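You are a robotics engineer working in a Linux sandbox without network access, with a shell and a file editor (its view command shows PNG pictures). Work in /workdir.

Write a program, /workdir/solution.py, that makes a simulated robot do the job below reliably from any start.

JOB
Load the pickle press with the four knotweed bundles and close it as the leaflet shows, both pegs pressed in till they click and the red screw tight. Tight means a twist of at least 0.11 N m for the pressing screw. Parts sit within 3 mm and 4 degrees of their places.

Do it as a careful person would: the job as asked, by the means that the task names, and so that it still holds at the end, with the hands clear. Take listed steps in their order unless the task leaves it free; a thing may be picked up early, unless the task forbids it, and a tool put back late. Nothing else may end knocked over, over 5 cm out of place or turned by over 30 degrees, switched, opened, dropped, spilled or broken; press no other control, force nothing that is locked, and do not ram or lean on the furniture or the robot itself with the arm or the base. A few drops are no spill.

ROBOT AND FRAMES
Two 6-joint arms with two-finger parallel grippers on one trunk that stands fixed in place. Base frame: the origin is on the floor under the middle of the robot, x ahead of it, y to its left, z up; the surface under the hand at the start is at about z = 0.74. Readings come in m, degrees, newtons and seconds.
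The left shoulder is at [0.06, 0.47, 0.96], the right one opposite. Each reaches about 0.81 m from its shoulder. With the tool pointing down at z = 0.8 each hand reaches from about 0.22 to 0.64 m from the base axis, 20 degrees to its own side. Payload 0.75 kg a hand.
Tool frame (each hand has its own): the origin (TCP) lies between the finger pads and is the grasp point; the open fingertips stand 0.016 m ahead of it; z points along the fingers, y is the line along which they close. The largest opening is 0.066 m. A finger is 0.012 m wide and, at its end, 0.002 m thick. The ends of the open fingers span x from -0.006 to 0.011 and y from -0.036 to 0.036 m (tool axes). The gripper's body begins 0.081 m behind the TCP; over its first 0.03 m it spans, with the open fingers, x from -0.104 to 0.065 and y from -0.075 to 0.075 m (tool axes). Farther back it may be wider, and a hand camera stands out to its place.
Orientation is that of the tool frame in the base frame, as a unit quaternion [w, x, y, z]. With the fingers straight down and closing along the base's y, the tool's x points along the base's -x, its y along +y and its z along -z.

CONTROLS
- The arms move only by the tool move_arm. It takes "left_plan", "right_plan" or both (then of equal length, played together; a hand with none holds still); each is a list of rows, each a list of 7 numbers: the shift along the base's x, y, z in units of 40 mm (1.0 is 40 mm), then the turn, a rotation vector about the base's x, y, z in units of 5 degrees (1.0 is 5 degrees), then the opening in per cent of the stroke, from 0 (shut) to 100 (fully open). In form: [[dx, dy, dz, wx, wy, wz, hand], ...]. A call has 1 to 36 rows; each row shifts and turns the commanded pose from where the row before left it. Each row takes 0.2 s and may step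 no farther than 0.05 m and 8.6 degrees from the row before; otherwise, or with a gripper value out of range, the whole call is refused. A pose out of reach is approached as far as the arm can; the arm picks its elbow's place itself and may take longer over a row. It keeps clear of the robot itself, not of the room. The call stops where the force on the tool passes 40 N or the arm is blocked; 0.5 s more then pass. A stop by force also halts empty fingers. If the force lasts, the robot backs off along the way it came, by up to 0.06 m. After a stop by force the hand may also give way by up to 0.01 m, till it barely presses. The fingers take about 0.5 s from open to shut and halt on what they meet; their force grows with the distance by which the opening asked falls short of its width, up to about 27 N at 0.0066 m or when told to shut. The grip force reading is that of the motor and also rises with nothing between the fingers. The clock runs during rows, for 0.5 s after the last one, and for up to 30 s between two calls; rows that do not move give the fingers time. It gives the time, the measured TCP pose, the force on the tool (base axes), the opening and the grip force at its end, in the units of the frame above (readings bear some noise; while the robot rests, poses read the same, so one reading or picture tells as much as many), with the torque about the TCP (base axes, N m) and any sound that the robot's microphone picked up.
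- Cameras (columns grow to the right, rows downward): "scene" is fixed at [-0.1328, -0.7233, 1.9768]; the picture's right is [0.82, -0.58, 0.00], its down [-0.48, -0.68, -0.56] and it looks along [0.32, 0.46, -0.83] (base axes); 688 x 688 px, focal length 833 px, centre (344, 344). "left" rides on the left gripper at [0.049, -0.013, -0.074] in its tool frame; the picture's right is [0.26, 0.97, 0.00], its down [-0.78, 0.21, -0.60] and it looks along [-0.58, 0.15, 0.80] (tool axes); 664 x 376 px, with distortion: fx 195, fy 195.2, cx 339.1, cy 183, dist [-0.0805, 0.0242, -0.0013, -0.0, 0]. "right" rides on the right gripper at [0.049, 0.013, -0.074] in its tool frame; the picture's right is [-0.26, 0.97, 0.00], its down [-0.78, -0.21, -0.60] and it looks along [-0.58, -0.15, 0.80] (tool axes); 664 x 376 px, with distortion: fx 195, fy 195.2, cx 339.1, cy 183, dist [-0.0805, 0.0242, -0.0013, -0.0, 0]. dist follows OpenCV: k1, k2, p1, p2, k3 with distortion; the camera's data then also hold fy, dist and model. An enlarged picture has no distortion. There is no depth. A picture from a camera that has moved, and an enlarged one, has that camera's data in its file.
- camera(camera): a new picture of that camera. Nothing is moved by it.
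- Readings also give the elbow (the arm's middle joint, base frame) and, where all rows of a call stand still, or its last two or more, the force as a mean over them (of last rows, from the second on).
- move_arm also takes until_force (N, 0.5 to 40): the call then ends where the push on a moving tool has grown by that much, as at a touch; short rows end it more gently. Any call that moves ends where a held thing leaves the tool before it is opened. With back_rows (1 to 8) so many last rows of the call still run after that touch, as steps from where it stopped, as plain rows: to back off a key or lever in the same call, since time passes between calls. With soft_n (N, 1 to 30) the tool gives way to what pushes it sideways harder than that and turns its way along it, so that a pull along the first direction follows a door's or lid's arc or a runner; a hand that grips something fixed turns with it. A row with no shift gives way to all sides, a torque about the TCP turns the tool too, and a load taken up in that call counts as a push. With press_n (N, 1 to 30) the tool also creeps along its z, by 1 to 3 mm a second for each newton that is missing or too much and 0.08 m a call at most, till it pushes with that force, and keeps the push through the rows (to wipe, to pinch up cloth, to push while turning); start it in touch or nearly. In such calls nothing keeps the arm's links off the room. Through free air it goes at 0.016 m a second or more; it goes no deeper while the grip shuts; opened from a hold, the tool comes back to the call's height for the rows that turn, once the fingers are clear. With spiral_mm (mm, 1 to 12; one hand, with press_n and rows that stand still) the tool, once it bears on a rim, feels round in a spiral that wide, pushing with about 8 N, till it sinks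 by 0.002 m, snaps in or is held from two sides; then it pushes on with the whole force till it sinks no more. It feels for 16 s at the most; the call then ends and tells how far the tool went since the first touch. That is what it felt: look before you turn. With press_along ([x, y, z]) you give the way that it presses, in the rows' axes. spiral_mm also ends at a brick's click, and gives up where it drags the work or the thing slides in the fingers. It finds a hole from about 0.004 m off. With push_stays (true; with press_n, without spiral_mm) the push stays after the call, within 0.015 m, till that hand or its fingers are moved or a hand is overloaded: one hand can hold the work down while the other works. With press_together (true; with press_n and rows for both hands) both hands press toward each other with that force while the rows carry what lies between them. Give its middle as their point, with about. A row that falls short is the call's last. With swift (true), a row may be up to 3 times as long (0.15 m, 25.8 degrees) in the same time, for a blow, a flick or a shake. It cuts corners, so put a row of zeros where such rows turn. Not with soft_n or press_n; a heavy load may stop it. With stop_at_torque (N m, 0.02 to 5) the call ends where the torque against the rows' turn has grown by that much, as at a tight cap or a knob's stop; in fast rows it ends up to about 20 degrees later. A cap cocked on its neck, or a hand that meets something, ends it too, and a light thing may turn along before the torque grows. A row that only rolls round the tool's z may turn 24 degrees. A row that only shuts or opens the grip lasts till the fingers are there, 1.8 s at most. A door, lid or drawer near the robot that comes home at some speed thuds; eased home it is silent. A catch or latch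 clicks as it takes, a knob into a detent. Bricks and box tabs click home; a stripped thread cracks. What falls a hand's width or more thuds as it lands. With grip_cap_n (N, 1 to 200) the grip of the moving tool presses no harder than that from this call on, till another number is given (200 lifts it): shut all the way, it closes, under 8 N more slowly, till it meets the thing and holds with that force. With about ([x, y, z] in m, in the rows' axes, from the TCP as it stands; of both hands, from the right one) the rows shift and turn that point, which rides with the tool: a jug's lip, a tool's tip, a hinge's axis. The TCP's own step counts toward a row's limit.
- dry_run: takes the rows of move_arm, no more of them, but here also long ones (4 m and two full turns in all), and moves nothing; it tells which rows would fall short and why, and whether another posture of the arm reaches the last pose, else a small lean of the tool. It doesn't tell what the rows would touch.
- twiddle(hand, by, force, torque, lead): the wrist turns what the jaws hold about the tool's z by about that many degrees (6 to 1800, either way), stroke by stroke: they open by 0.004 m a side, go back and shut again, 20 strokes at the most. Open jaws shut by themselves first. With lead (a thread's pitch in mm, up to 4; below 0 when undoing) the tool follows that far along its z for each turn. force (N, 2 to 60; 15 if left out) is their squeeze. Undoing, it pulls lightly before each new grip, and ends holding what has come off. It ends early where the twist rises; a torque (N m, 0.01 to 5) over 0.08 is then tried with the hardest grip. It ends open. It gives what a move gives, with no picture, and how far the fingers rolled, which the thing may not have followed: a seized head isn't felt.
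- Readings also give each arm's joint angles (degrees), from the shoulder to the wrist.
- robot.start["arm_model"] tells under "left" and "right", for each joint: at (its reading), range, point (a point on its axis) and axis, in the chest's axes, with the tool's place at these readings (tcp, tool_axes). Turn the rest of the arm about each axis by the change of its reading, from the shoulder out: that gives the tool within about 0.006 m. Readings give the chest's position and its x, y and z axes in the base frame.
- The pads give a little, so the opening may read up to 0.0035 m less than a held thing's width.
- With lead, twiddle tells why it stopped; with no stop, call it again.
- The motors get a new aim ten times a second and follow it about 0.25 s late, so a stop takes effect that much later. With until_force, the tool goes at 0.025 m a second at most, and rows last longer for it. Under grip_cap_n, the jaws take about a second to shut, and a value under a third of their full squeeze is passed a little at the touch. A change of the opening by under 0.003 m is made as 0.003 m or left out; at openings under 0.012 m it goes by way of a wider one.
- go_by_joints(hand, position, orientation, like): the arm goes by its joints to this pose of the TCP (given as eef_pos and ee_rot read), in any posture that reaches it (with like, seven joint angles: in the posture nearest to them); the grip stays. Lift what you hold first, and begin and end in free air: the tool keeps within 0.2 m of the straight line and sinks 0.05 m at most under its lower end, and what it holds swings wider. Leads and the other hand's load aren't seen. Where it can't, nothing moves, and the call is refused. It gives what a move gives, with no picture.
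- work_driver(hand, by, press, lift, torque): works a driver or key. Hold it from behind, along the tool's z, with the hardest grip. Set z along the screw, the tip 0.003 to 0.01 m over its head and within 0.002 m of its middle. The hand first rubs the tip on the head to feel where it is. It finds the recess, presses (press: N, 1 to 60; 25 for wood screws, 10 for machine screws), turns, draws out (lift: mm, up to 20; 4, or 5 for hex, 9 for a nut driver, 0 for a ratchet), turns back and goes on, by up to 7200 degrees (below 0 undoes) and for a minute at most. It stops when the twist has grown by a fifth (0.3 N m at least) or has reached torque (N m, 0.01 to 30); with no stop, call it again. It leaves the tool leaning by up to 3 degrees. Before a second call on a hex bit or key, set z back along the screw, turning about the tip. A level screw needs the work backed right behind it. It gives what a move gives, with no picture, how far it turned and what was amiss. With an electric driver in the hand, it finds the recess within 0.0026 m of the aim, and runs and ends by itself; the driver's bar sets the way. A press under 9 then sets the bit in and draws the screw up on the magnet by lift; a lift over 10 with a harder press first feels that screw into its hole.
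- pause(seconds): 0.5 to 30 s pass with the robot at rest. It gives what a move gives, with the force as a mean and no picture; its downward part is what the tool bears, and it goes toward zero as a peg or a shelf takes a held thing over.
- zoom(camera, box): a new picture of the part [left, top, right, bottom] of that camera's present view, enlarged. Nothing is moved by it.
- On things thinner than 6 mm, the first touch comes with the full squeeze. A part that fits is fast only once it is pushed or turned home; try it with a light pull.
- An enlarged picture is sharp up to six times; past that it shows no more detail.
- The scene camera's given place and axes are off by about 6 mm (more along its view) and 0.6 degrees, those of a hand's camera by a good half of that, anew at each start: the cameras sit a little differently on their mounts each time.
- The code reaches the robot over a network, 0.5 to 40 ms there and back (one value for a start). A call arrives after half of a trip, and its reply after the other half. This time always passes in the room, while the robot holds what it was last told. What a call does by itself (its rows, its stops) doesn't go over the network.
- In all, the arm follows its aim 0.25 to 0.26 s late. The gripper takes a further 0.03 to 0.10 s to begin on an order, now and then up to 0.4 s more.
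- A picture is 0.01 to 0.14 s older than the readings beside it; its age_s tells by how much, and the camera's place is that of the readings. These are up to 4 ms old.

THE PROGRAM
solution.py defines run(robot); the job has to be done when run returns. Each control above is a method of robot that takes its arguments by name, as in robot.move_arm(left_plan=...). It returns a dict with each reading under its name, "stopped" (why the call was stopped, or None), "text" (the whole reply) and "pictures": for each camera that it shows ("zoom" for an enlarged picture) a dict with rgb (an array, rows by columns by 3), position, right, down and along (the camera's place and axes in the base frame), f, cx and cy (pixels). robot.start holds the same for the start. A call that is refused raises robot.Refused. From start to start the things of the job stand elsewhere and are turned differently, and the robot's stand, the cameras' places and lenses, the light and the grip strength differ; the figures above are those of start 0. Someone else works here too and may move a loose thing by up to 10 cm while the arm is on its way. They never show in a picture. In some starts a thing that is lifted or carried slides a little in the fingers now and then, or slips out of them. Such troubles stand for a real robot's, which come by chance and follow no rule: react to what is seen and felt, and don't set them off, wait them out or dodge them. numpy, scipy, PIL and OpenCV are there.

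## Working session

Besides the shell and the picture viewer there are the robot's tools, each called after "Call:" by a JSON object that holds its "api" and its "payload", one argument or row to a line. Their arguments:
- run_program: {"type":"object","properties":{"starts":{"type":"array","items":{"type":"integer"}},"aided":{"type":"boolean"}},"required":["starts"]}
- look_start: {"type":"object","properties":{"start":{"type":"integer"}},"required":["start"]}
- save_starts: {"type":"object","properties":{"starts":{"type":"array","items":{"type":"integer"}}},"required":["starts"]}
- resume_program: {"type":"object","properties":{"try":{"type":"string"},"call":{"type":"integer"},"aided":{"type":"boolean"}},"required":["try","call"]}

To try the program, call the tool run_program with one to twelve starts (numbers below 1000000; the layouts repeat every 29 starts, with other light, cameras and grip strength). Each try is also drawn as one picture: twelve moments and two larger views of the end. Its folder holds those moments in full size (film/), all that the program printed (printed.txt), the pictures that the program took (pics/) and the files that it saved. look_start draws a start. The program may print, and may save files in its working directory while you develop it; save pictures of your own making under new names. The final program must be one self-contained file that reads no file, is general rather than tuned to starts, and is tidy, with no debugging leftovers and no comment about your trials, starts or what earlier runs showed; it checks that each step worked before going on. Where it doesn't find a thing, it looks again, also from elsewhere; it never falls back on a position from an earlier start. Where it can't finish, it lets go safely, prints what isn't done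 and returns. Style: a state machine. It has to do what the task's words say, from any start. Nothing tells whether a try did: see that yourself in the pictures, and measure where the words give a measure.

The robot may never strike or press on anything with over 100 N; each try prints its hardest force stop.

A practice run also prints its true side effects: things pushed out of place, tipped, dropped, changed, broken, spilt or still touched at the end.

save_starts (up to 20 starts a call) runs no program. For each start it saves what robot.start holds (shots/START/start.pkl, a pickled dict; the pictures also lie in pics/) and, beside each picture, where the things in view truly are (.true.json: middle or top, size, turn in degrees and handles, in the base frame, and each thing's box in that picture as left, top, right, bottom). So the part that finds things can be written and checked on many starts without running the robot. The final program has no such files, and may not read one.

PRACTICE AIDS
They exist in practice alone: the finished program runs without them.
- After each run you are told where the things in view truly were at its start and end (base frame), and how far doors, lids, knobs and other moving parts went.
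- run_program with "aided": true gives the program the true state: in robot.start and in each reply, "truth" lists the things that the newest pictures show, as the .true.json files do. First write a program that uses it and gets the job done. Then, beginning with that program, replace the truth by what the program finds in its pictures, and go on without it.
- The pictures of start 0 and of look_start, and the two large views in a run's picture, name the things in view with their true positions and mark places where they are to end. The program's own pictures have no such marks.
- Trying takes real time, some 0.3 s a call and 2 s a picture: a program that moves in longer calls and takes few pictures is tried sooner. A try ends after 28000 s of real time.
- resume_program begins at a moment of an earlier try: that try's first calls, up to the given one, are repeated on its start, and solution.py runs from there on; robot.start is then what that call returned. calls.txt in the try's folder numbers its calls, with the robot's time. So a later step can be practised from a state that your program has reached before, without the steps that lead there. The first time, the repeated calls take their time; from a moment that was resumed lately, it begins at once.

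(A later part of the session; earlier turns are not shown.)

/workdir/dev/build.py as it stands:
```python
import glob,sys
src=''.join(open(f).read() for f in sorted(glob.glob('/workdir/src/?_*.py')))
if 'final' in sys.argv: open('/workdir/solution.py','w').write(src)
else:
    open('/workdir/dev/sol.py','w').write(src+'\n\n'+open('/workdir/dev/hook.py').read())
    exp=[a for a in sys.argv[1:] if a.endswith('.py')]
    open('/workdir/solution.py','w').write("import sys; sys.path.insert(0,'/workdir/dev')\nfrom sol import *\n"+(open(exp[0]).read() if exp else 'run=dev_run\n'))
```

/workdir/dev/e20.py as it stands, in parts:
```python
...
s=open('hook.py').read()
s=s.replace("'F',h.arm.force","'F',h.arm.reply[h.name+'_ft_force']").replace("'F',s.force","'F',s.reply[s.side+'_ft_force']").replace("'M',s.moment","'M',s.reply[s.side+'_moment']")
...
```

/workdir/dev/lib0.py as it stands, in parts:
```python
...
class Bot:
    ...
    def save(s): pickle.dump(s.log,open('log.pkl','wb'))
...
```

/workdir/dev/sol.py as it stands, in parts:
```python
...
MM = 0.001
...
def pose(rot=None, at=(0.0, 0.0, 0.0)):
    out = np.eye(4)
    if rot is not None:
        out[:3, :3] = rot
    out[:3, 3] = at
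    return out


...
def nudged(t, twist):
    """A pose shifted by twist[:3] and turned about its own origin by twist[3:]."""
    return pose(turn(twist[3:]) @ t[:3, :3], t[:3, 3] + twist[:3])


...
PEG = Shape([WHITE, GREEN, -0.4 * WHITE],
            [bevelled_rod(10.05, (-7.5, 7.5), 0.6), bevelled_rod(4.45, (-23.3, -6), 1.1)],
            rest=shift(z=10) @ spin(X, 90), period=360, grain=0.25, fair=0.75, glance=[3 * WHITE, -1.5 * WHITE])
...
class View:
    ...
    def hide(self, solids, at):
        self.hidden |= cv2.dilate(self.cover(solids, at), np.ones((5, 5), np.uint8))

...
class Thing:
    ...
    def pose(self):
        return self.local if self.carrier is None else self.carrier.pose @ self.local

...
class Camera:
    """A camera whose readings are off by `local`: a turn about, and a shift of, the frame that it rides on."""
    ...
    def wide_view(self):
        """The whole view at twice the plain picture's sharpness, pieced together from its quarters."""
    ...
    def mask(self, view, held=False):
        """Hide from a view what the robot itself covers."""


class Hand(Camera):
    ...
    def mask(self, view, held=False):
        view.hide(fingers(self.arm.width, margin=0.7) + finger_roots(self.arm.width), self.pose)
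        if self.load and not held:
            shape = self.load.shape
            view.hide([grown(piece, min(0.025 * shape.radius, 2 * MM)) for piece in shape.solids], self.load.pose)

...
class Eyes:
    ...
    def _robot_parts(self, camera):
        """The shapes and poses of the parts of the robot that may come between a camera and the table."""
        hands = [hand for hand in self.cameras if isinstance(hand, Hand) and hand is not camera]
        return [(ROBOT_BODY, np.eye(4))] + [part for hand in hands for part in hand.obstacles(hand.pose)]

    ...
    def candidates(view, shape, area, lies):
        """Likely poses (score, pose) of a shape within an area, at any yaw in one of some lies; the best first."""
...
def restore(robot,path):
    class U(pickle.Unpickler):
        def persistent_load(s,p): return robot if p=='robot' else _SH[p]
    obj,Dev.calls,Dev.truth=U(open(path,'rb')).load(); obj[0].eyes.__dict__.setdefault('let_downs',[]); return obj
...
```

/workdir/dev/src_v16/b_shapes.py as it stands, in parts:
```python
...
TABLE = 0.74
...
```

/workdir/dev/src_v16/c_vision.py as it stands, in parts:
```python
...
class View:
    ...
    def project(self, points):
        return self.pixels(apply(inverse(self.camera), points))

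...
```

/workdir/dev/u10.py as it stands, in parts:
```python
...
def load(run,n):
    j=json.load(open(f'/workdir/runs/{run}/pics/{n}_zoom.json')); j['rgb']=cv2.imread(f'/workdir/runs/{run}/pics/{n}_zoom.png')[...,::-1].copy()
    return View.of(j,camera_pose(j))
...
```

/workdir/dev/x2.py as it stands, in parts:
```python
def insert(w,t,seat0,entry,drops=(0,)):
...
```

```bash
cd /workdir; python3 dev/build.py >/dev/null; cp dev/final_v8.py solution.py; cat > dev/u31.py <<'E'
import sys,json; sys.path.insert(0,'/workdir/dev')
from sol import *
from PIL import Image
P=builtins.print
D='runs/089_start188/'
def pic(n):
    d=json.load(open(D+'pics/%d_zoom.json'%n)); d['rgb']=np.array(Image.open(D+'pics/%d_zoom.png'%n).convert('RGB')); return d
class R:
    def __init__(s,ns): s.ns=list(ns)
    def zoom(s,camera,box): return {'pictures':{'zoom':pic(s.ns.pop(0))}}
r=R([773,774,775,776,777])
job=restore(r,D+'ck_PEGS_713.pkl')[0]
h=job.hands[1]
h.pictured_reply=h.arm.reply
h.arm.reply=dict(h.arm.reply); h.pictured_reply=h.arm.reply
h.arm.reply['right_width']=0.0194
h.local=nudged(np.eye(4),np.r_[np.array([-10.9,3.7,0])*MM,np.radians([2.2,1.6,0.6])])
P(h.read_mount)
v=Camera.wide_view(h)
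P(h.pose[:3,3],h.arm.width)
h.mask(v)
for shape,at in job.eyes._robot_parts(h): v.hide(shape.solids,at)
img=v.rgb.copy(); img[v.hidden>0]=img[v.hidden>0]//2+np.array([80,0,0],np.uint8)
Image.fromarray(img).save('dev/m.png')
mid=np.array([0.27,-0.035])
c=job.eyes.candidates(v,PEG,np.array([mid-.13,mid+.13]),[PEG.rest]); P([(round(s,2),a[:3,3].round(3)) for s,a in c])
E
python3 dev/u31.py
```

```text
[[-0.26 -0.78 -0.58  0.05]
 [ 0.97 -0.2  -0.15  0.01]
 [ 0.   -0.6   0.8  -0.07]
 [ 0.    0.    0.    1.  ]]
[ 0.27 -0.05  0.79] 0.0333
[(np.float32(0.24), array([0.24, 0.1 , 0.75])), (np.float32(0.23), array([0.29, 0.05, 0.75])), (np.float32(0.21), array([ 0.29, -0.04,  0.75])), (np.float32(0.21), array([0.3 , 0.08, 0.75])), (np.float32(0.21), array([0.3 , 0.1 , 0.75])), (np.float32(0.2), array([0.24, 0.07, 0.75])), (np.float32(0.2), array([0.28, 0.01, 0.75])), (np.float32(0.2), array([ 0.3 , -0.02,  0.75])), (np.float32(0.19), array([ 0.24, -0.03,  0.75])), (np.float32(0.18), array([0.29, 0.03, 0.75])), (np.float32(0.18), array([0.24, 0.07, 0.75])), (np.float32(0.18), array([ 0.25, -0.04,  0.75]))]
```

```bash
cd /workdir; grep -n "width" src/d_arm.py | head; sed -i 's/^h.local=nudged/h.arm.width=0.0194\nh.local=nudged/' dev/u31.py; python3 dev/u31.py
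```

```text
34:        self.opening, self.trouble = self.width, None
87:        self.width = reply[self.side + "_width"]
220:        return self.width
[[-0.26 -0.78 -0.58  0.05]
 [ 0.97 -0.2  -0.15  0.01]
 [ 0.   -0.6   0.8  -0.07]
 [ 0.    0.    0.    1.  ]]
[ 0.27 -0.05  0.79] 0.0194
[(np.float32(0.18), array([0.3 , 0.09, 0.75]))]
```

View /workdir/dev/m.png

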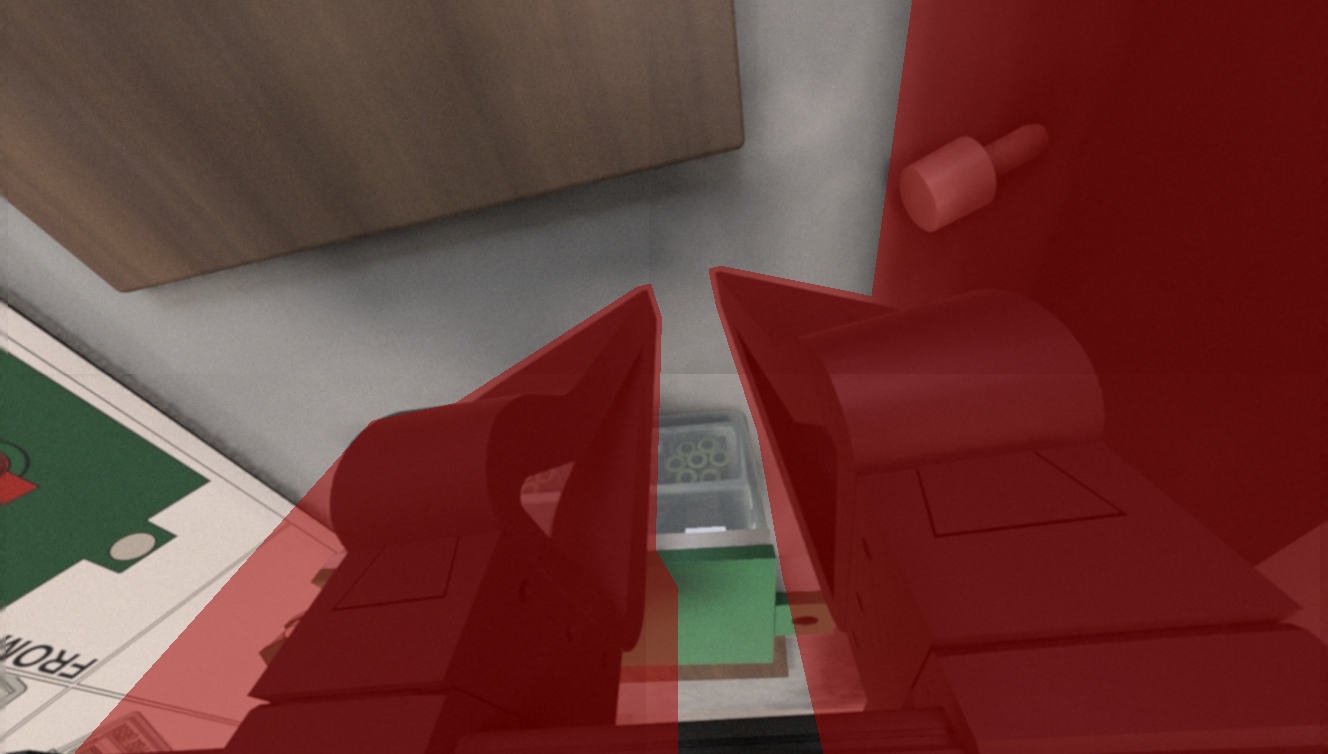

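```bash
cd /workdir; cat >> dev/u31.py <<'E'
img=(255*(v.rgb/255.)**0.45).astype(np.uint8).copy()
for x in (0.10,0.12,0.14,0.16,0.178,0.2):
    for z,col in ((TABLE,(255,0,0)),):
        p=v.project(np.array([[x,y,z] for y in np.linspace(-0.15,0.2,30)])).astype(np.int32)
        cv2.polylines(img,[p],False,col,1)
        q=v.project(np.array([x,-0.09,z])).astype(int); cv2.putText(img,str(x),tuple(int(a) for a in q),0,0.5,col)
Image.fromarray(img).save('dev/m.png')
E
python3 dev/u31.py; grep -n "TABLE" src/g_planner.py src/b_shapes.py src/a_geometry.py | head -20
```

```text
[[-0.26 -0.78 -0.58  0.05]
 [ 0.97 -0.2  -0.15  0.01]
 [ 0.   -0.6   0.8  -0.07]
 [ 0.    0.    0.    1.  ]]
[ 0.27 -0.05  0.79] 0.0194
[(np.float32(0.18), array([0.3 , 0.09, 0.75]))]
src/g_planner.py:144:        nearest = points[..., 2] - TABLE
src/b_shapes.py:5:TABLE = 0.74
src/b_shapes.py:6:BOARD_TOP = TABLE + 8 * MM
src/b_shapes.py:162:NEXT_TABLE = Shape(WHITE, [block((-200, 500), (-1200, -645), (0, 280))])
```

View /workdir/dev/m.png

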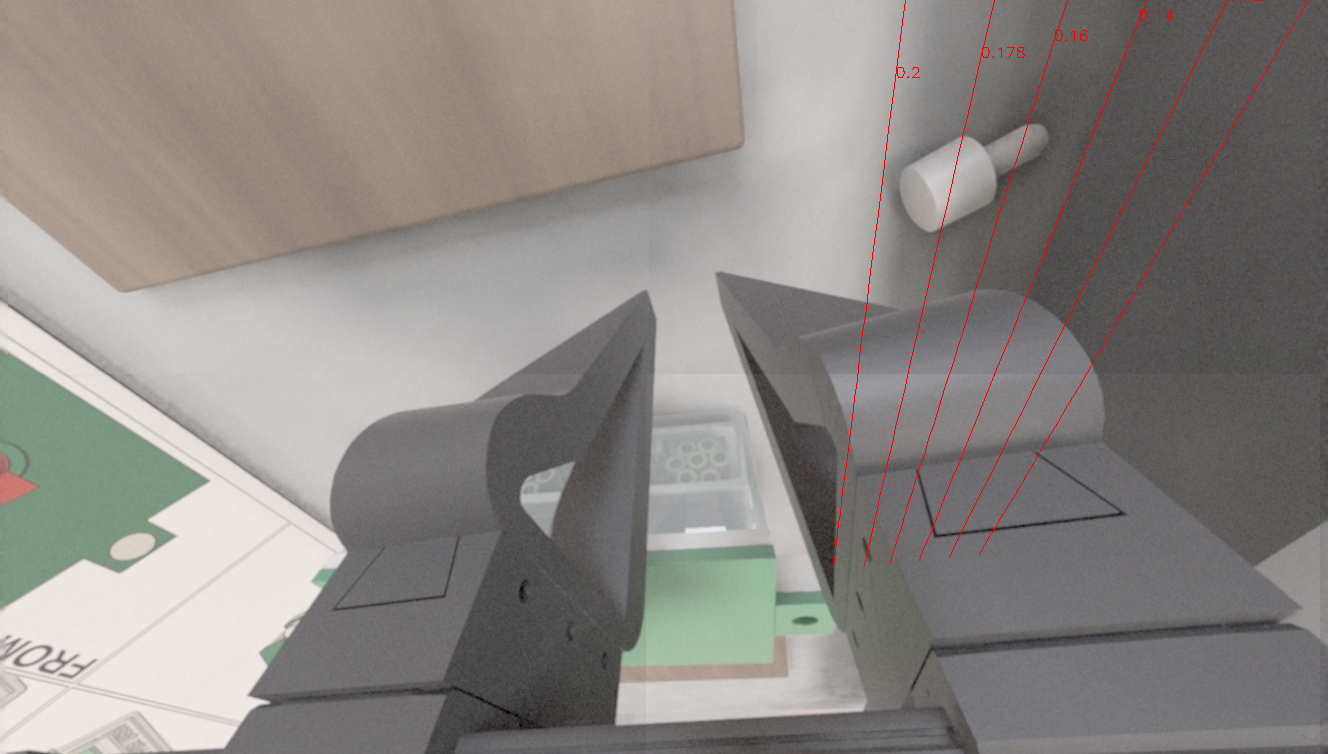

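```bash
cd /workdir; cat src/g_planner.py
```

```text
# ---------------------------------------------------------------- grasps and ways

DOWN = spin(Y, 180)


class Grasp:
    """A way to hold a shape: the tool's pose in the shape's frame, the width held and the opening to come with.

    The fingers pinch at spot (mm), back mm from their tips. They start out pointing down on the resting shape
    and closing along y; yaw turns them, roll tips them sideways and lean swings them about their closing line.
    snap is the roll that is added as the shape turns its faces to the closing fingers, askew the yaw that is undone.
    aside is how far off the shape's middle the fingers come down, so that one of them may wedge itself into a gap.
    freed is the opening with which to let go, if less than that to come with.
    cost tells how ill the grasp suits fitting the thing into the press.
    """

    def __init__(self, spot, back, width, opening, yaw=0, lean=0, roll=0, snap=0, freed=np.inf, askew=0, cost=0.0,
                 aside=0, rest=np.eye(4)):
        def tool(turned_by, rolled_by):
            return (pose(rest[:3, :3].T) @ shift(*spot) @ spin(UP, turned_by) @ DOWN @ spin(X, rolled_by)
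                    @ spin(Y, lean) @ shift(-2.6, 0, back - 16))

        self.tool = tool(yaw + askew, roll) @ shift(y=aside)
        self.snap = self.tool @ inverse(tool(yaw, roll + snap))
        self.width, self.opening, self.freed = width * MM, opening * MM, min(freed, opening) * MM
        self.askew, self.wedge, self.cost = abs(askew), 0.4 * abs(aside) * MM, cost

    def narrowed(self):
        """This grasp for tight places: less wide open and less deep."""
        other = copy(self)
        other.tool, other.opening = backed(self.tool, 1.5), min(self.opening, self.width + 4.5 * MM)
        other.freed = min(self.freed, other.opening)
        return other


def flat_grasps(spot, back, width, opening, yaws):
    return [Grasp(spot, back, width, opening, yaw, lean) for yaw in yaws for lean in range(-45, 46, 9)]


def knob_grasps(height, width):
    """On a round knob. With the fingers closing lengthwise the camera sees both ends of the tub."""
    return [Grasp((0, 0, height), 6, width, width + 18, yaw, lean, cost=1.5 * np.cos(np.radians(yaw)) ** 2)
            for yaw in range(0, 360, 30) for lean in range(-45, 46, 9)]


def bundle_grasps(back, play, surcharge=0):
    """Across the middle, tipped sideways onto the flats; or upright, in the middle or off it."""
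    grasps = []
    for yaw in (90, -90):
        for lean in range(-48, 49, 8):
            cost = surcharge + (lean / 14) ** 2
            grasps += [Grasp((0, 0, 0), back, 27.3, 27.3 + play, yaw, lean, 23 * side, 6 * side, 31.5, cost=cost + 1)
                       for side in (-1, 1)]
            grasps += [Grasp((0, y, 0), max(back + 1, 3), 29, 29 + 1.5 * play, yaw, lean, freed=34,
                             cost=cost + abs(y) / 30) for y in (-30, 0, 30)]
    return grasps


def wedging_grasps():
    """On a bundle that lies hard by another, clear of the grid's tab."""
    return [Grasp((0, y, 0), 3, 29, 37, yaw, lean, freed=34, aside=3.7 * side, cost=8 + (lean / 14) ** 2)
            for y in (-30, 30) for yaw in (90, -90) for lean in range(-24, 25, 8) for side in (-1, 1)]


def lying_grasps(spot, back, width, opening, yaw, leans=range(-48, 49, 8), rolls=(0,), askews=(0,), fitting=False):
    """On a lying peg or screw, both ways round. One for fitting leans over the head and has the camera on the stem."""
    return [Grasp(spot, back, width, opening, yaw + flip, lean * way, roll, askew=askew, rest=PEG.rest,
                  cost=((lean - 38) / 20) ** 2 if fitting and way == 1 and lean >= 16 else np.inf)
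            for flip, way in ((0, 1), (180, -1)) for lean in leans for roll in rolls for askew in askews]


def far_grasps(spots, back, width, opening, yaws, askews=(0,), rolls=(0,)):
    """For things that are out of the other grasps' reach: leaning far over, and maybe not square to the thing."""
    return [Grasp(spot, back, width, opening, yaw, lean, roll, askew=askew)
            for spot in spots for yaw in yaws for askew in askews for roll in rolls for lean in FAR_LEANS]


def fingertip_grasps(shape, leans, rest):
    """The shut fingertips on top of a shape."""
    top = (shape.points @ rest[2, :3]).max() / MM
    return [Grasp((0, 0, top), 0, 0, 0, yaw, lean, rest=rest) for yaw in range(0, 360, 30) for lean in leans]


FAR_LEANS, ASKEWS = range(-54, 55, 9), range(-45, 46, 15)
GRASPS = {
    TUB: [grasp for y in (-52, 52) for grasp in flat_grasps((0, y, 58), 12, 4, 26, (0, 180))],
    GRID: flat_grasps((0, 0, 19), 8, 12, 32, (90, -90)),
    PLATE: knob_grasps(14.5, 28),
    LID: knob_grasps(19.5, 38),
    LIDDED_TUB: knob_grasps(80, 38),
    BUNDLE: bundle_grasps(4, 8),
    PEG: (lying_grasps((0, -1.5, 0), 4, 20, 33, -90, rolls=(-18, 0, 18), fitting=True)
          + lying_grasps((0, 7.9, 0), 4, 30.8, 43, 0)
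          + lying_grasps((0, 16, 0), 3.5, 8.9, 19, -90, range(-48, 1, 8))),
    SCREW: (lying_grasps((0, -0.6, 0), 5, 56, 66, -90, fitting=True)
            + lying_grasps((0, 15.3, 0), 5, 48.6, 62, 0)
            + lying_grasps((0, 24, 0), 5, 14.4, 27, -90, range(-48, 17, 8))
            + lying_grasps((21.5, -0.6, 0), 5, 15.8, 29, 0, range(0, 49, 8))
            + lying_grasps((-21.5, -0.6, 0), 5, 15.8, 29, 180, range(0, 49, 8))),
}
BAY_GRASPS = bundle_grasps(0, 4.5) + bundle_grasps(0, 2.5, 3) + wedging_grasps()
RESCUE_GRASPS = {
    TUB: [grasp for x in (-82, 82) for y in (-32, 32) for grasp in flat_grasps((x, y, 58), 12, 4, 26, (90, -90))],
    GRID: flat_grasps((0, 0, 19), 8, 40, 56, (0, 180)),
    PLATE: far_grasps([(0, 0, 14.5)], 6, 28, 46, range(0, 360, 30)),
    LID: far_grasps([(0, 0, 19.5)], 6, 38, 56, range(0, 360, 30)),
    BUNDLE: (far_grasps([(0, y, 0) for y in (-28, 0, 28)], 5, 29, 62, (90, -90), (-40, -20, 0, 20, 40))
             + far_grasps([(0, y, 0) for y in (-28, 0, 28)], 3, 27.3, 37, (90, -90), rolls=(-33, 33))),
    PEG: (lying_grasps((0, 0, 0), 4, 20, 40, -90, FAR_LEANS, askews=ASKEWS)
          + lying_grasps((0, 7.9, 0), 4, 30.8, 48, 0, FAR_LEANS, askews=ASKEWS[1:-1])),
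    SCREW: (lying_grasps((0, 26, 0), 5, 14.4, 34, -90, FAR_LEANS[:7], askews=ASKEWS)
            + lying_grasps((0, -0.6, 0), 5, 56, 66, -90, FAR_LEANS, askews=(-10, 0, 10))
            + lying_grasps((21.5, -0.6, 0), 5, 15.8, 36, 0, FAR_LEANS[6:], askews=ASKEWS[1:-1])
            + lying_grasps((-21.5, -0.6, 0), 5, 15.8, 36, 180, FAR_LEANS[6:], askews=ASKEWS[1:-1])),
}
HAND_POINTS = np.vstack([lattice(piece, 22 * MM) for piece in HAND_BODY])
BODY_MARGIN = 5 * MM
OVERLAP = 1.5 * MM  # by how much the fingers may seem to cut into a thing, since its boxes are a little too big


@lru_cache(maxsize=256)
def finger_points(opening):
    pieces = [piece.reshape(2, 2, 2, 3).swapaxes(0, 2) for piece in fingers(opening, (0, 24))]
    coarse = [piece.reshape(2, 2, 2, 3) for piece in fingers(opening, (24, 56))] + finger_roots(opening)
    return np.vstack([lattice(piece, 6 * MM) for piece in pieces] + [lattice(piece, 12 * MM) for piece in coarse])


def stalk_distance(at, points):
    """Distance from points to a bundle."""
    x, y, z = abs(apply(inverse(at), points)).T
    return np.max([np.maximum(0.866 * x + 0.5 * z, z) - 13.7 * MM, np.hypot(x, z) - 15 * MM, y - 45 * MM], axis=0)


class Room:
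    """What the hands have to keep clear of: the table and some shapes at their poses."""

    def __init__(self, obstacles):
        self.obstacles = obstacles

    def distance(self, points):
        """The least distance of each set of points (the last but one axis) from anything."""
        nearest = points[..., 2] - TABLE
        for shape, at in self.obstacles:
            close = norm(points - at[:3, 3]) < shape.radius + 0.04
            if close.any():
                found = (stalk_distance(at, points[close]) if shape is BUNDLE
                         else box_distance(at, shape.boxes, points[close]))
                nearest[close] = np.minimum(nearest[close], found)
        return nearest.min(-1)

    def leeway(self, points):
        """The least distance of each set of points from anything but the boards' decks, as seen from above."""
        corner, cell = np.array([-0.2, -1.0]), 2 * MM
        plan = np.ones((1000, 700), np.uint8)
        for shape, at in self.obstacles:
            for piece in shape.blocks[shape in BOARDS:]:
                cv2.fillConvexPoly(plan, cv2.convexHull(np.int32((apply(at, piece)[:, :2] - corner) / cell)), 0)
        x, y = np.moveaxis(np.int32((points[..., :2] - corner) / cell), -1, 0)
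        return cell * cv2.distanceTransform(plan, cv2.DIST_L2, 5)[y, x].min(-1)

    def clearance(self, tools, opening, load=np.zeros((0, 3))):
        """The least gap at each of some tool poses; load holds the points of a held thing in the tool frame."""
        points = np.vstack([finger_points(opening), load])
        gaps = np.minimum(self.distance(apply(tools, points)), self.distance(apply(tools, HAND_POINTS)) - BODY_MARGIN)
        for shape, at in self.obstacles:
            close = (gaps < 15 * MM) & (norm(tools[:, :3, 3] - at[:3, 3]) < shape.radius + 0.08)
            if shape in (TUB, GRID) and close.any():
                brims = (apply(at, shape.brims) - tools[close, None, :3, 3]) @ tools[close, :3, :3]
                found = finger_distance(brims, opening)
                if shape is TUB:
                    bulk = hand_shape(opening).boxes[:len(HAND_BODY) + 2]
                    found = np.minimum(found, box_distance(np.eye(4), bulk, brims) - 0.7 * BODY_MARGIN)
                gaps[close] = np.minimum(gaps[close], found.min(1))
        return gaps


def strain(hand, tools, lift=30, stretch=0):
    """How awkward some tool poses and the ways to them are for an arm; infinite where it cannot do them.

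    stretch is how many degrees nearer than usual the joints may come to their stops.
    """
    postures = hand.arm.postures(hand.as_read(np.stack([tools, backed(tools, 45), raised(tools, lift)])))
    slack = hand.arm.slack(postures).min(0)
    swing = np.nan_to_num(np.ptp(postures, axis=0).max(-1), nan=99)
    bend = np.nan_to_num(postures[..., 2].min(0))
    cost = (3 * np.exp(-np.maximum(slack, -stretch) / 8) + 8 * np.exp(-bend / 18)
            + (angle_between(tools[..., :3, 2], -UP) / 45) ** 2)
    return np.where((slack > -stretch) & (swing < 45), cost, np.inf)


def crowding(gaps, overlap=OVERLAP):
    return np.where(gaps > -overlap, 2 * np.exp(-np.maximum(gaps, -2 * MM) / (2.5 * MM)), np.inf)


def pick_cost(room, tool, grasp):
    """How crowded the open fingers would be; infinite if they would close on something else too."""
    gaps = room.clearance(np.array([backed(tool, mm) for mm in (0, 10, 25)]), grasp.opening)
    closing = range(int(grasp.width / MM) + 3, int((grasp.opening - 2 * max(gaps[0], 0)) / MM) - 1, 3)
    if gaps.min() + grasp.wedge > -OVERLAP and any(
            room.clearance(tool[None], mm * MM)[0] + grasp.wedge < -OVERLAP for mm in closing):
        return np.inf
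    return crowding(gaps.min(), OVERLAP + grasp.wedge)


def place_cost(room, tool, grasp):
    held = room.clearance(np.array([raised(tool, mm) for mm in (0, 15, 35)]), grasp.width)
    freed = room.clearance(np.array([backed(tool, mm) for mm in (0, 12, 30)]), grasp.freed)
    return 2.5 * crowding(min(held.min(), freed.min()))


class Goals:
    """Poses at one of which a thing is to be put, coming down from lift (mm) above, with a surcharge for each.

    tipping is the surcharge for fingers that close along the vertical instead of the level.
    pushed says that the arm will be aimed past the goal, which the robot does not allow close to its own body.
    """

    def __init__(self, poses, lift=32, surcharges=0, tipping=0, pushed=False):
        self.poses, self.lift, self.surcharges, self.tipping, self.pushed = poses, lift, surcharges, tipping, pushed


class Plan:
    """One hand takes a thing with a grasp and puts it at one of some goals, given by its index."""

    def __init__(self, hand, grasp, choice, cost):
        self.hand, self.grasp, self.choice, self.cost = hand, grasp, choice, cost


def cheapest(bounds, extra, limit=400):
    """The index with the least sum of a cheap bound and a dear extra cost, and that sum."""
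    best, least = None, np.inf
    for flat in np.argsort(bounds, axis=None)[:limit]:
        index = np.unravel_index(flat, bounds.shape)
        if not bounds[index] < least - 0.1:
            break
        cost = bounds[index] + extra(*index)
        if cost < least:
            best, least = index, cost
    return best, least


class Planner:
    """Weighs the ways to move a shape about a room. Tables of costs have a row per hand and a column per grasp."""

    def __init__(self, room, hands, grasps, stretch=0):
        self.room, self.hands, self.grasps, self.stretch = room, hands, grasps, stretch
        self.tools = np.array([grasp.tool for grasp in grasps])
        self.misfits = np.array([grasp.cost for grasp in grasps])

    def strains(self, poses, lift=30):
        return np.array([strain(hand, poses[..., None, :, :] @ self.tools, lift, self.stretch) for hand in self.hands])

    def pick_cost(self, at, g):
        return pick_cost(self.room, at @ self.tools[g], self.grasps[g])

    def place_cost(self, at, g):
        return place_cost(self.room, at @ self.tools[g], self.grasps[g])

    def takes(self, thing):
        """The costs of taking a thing from where it lies; grasps like those that missed it cost more."""
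        costs = self.strains(thing.pose)
        for g in np.flatnonzero(np.isfinite(costs).any(0)):
            costs[:, g] += self.pick_cost(thing.pose, g)
        for hand, missed in thing.misses:
            apart = np.array([gap(missed, thing.pose @ tool) for tool in self.tools]) / [20 * MM, 25]
            costs[self.hands.index(hand)] += 3 * np.exp(-norm(apart) ** 2) + 0.5 * (apart[:, 0] < 2)
        return costs

    def handiest(self, thing):
        """The plan that just gets at a thing most easily."""
        costs = self.takes(thing) + [grasp.askew / 12 + min(grasp.cost, 3) / 2 for grasp in self.grasps]
        h, g = np.unravel_index(costs.argmin(), costs.shape)
        return Plan(self.hands[h], self.grasps[g], None, costs[h, g])

    def puts(self, goals):
        """The least costs of putting it at one of the goals, and which goal that is."""
        tipped = abs(goals.poses[:, 2, :3] @ self.tools[:, :3, 1].T)
        bounds = (self.strains(goals.poses, goals.lift) + self.misfits + np.reshape(goals.surcharges, (-1, 1))
                  + goals.tipping * np.maximum(tipped - 0.15, 0))
        if goals.pushed:
            points = apply(goals.poses[:, None] @ self.tools, HAND_POINTS)
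            bounds += 5 * np.clip(1 - Room([(ROBOT_BODY, np.eye(4))]).distance(points) / (32 * MM), 0, 1)
        costs = np.full((len(self.hands), len(self.grasps)), np.inf)
        choices = np.zeros(costs.shape, int)
        crowded = lru_cache(maxsize=None)(lambda goal, g: self.place_cost(goals.poses[goal], g))
        for h, g in np.ndindex(costs.shape):
            index, costs[h, g] = cheapest(bounds[h, :, g], lambda goal: crowded(goal, g))
            choices[h, g] = index[0] if index else 0
        return costs, choices

    def direct(self, takes, puts):
        costs = takes + puts[0]
        h, g = np.unravel_index(costs.argmin(), costs.shape)
        return Plan(self.hands[h], self.grasps[g], puts[1][h, g], costs[h, g])

    def relay(self, takes, puts, stages, stranded):
        """The plan to set the shape down at a stage from which it goes on best, or else at the least stranded cost."""
        strains, legs = self.strains(stages), {}
        bounds = (strains + takes[:, None]).min((0, 2)) + np.minimum((strains + puts[0][:, None]).min((0, 2)), stranded)

        def excess(s):
            legs[s], first = cheapest(strains[:, s] + takes, lambda _, g: self.place_cost(stages[s], g), 12)
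            second = cheapest(strains[:, s] + puts[0], lambda _, g: self.pick_cost(stages[s], g), 12)[1]
            return first + min(second, stranded[s]) - bounds[s]

        index, cost = cheapest(bounds, excess, 60)
        if index is None:
            return Plan(None, None, None, np.inf)
        h, g = legs[index[0]]
        return Plan(self.hands[h], self.grasps[g], index[0], cost)


def free_way(room, hand, target):
    """Postures that lead a hand to a target pose clear of everything, as low as that allows."""
    arm, load = hand.arm, hand.load_points()
    start, goal = arm.goal, arm.postures(hand.as_read(target))
    if arm.slack(goal) < -5:
        raise Setback(f"the {arm.side} arm cannot reach there")
    ends = arm.poses(np.array([start, goal]))
    opening = max(arm.width, arm.opening)
    gaps = room.clearance(np.array([hand.true(end) for end in ends]), opening, load)
    inward = unit((arm.shoulder - ends[:, :3, 3]) * [1, 1, 0])
    detours = product((0, 0.06, -0.06), (0, 0.025, 0.05, 0.09, 0.15), (0, 0.06, 0.14, -0.05))
    narrow = []
    for side, lift, pull in [(0, None, 0), *detours]:
        corners = [start, goal]
        if side and narrow:
            break
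        if lift is not None:
            rise = ends[:, 2, 3].max() + lift - ends[:, 2, 3]
            corners[1:1] = arm.postures(moved(ends, rise[:, None] * UP + pull * inward + side * np.cross(UP, inward)))
            if arm.slack(np.array(corners[1:3])).min() < -5:
                continue
        path = np.vstack([np.linspace(a, b, int((abs(b - a) * [3, 3, 2, 1, 1, 0.7]).max() / 7) + 2)
                          for a, b in zip(corners, corners[1:])])
        tools = arm.poses(path)
        needed = (gaps - 2 * MM + 0.25 * norm(tools[:, None, :3, 3] - ends[:, :3, 3])).min(1)
        needed = np.minimum(needed, 30 * MM if hand.load else 20 * MM)
        found = room.clearance(np.array([hand.true(tool) for tool in tools]), opening, load)
        if (found >= needed).all():
            return corners[1:]
        if (found >= np.minimum(needed, np.clip(gaps.min() - 2 * MM, 4 * MM, 10 * MM))).all():
            narrow.append((np.maximum(needed - found, 0).sum(), corners[1:]))
    if not narrow:
        raise Setback(f"the {arm.side} hand has no free way")
    return min(narrow, key=lambda way: way[0])[1]
```

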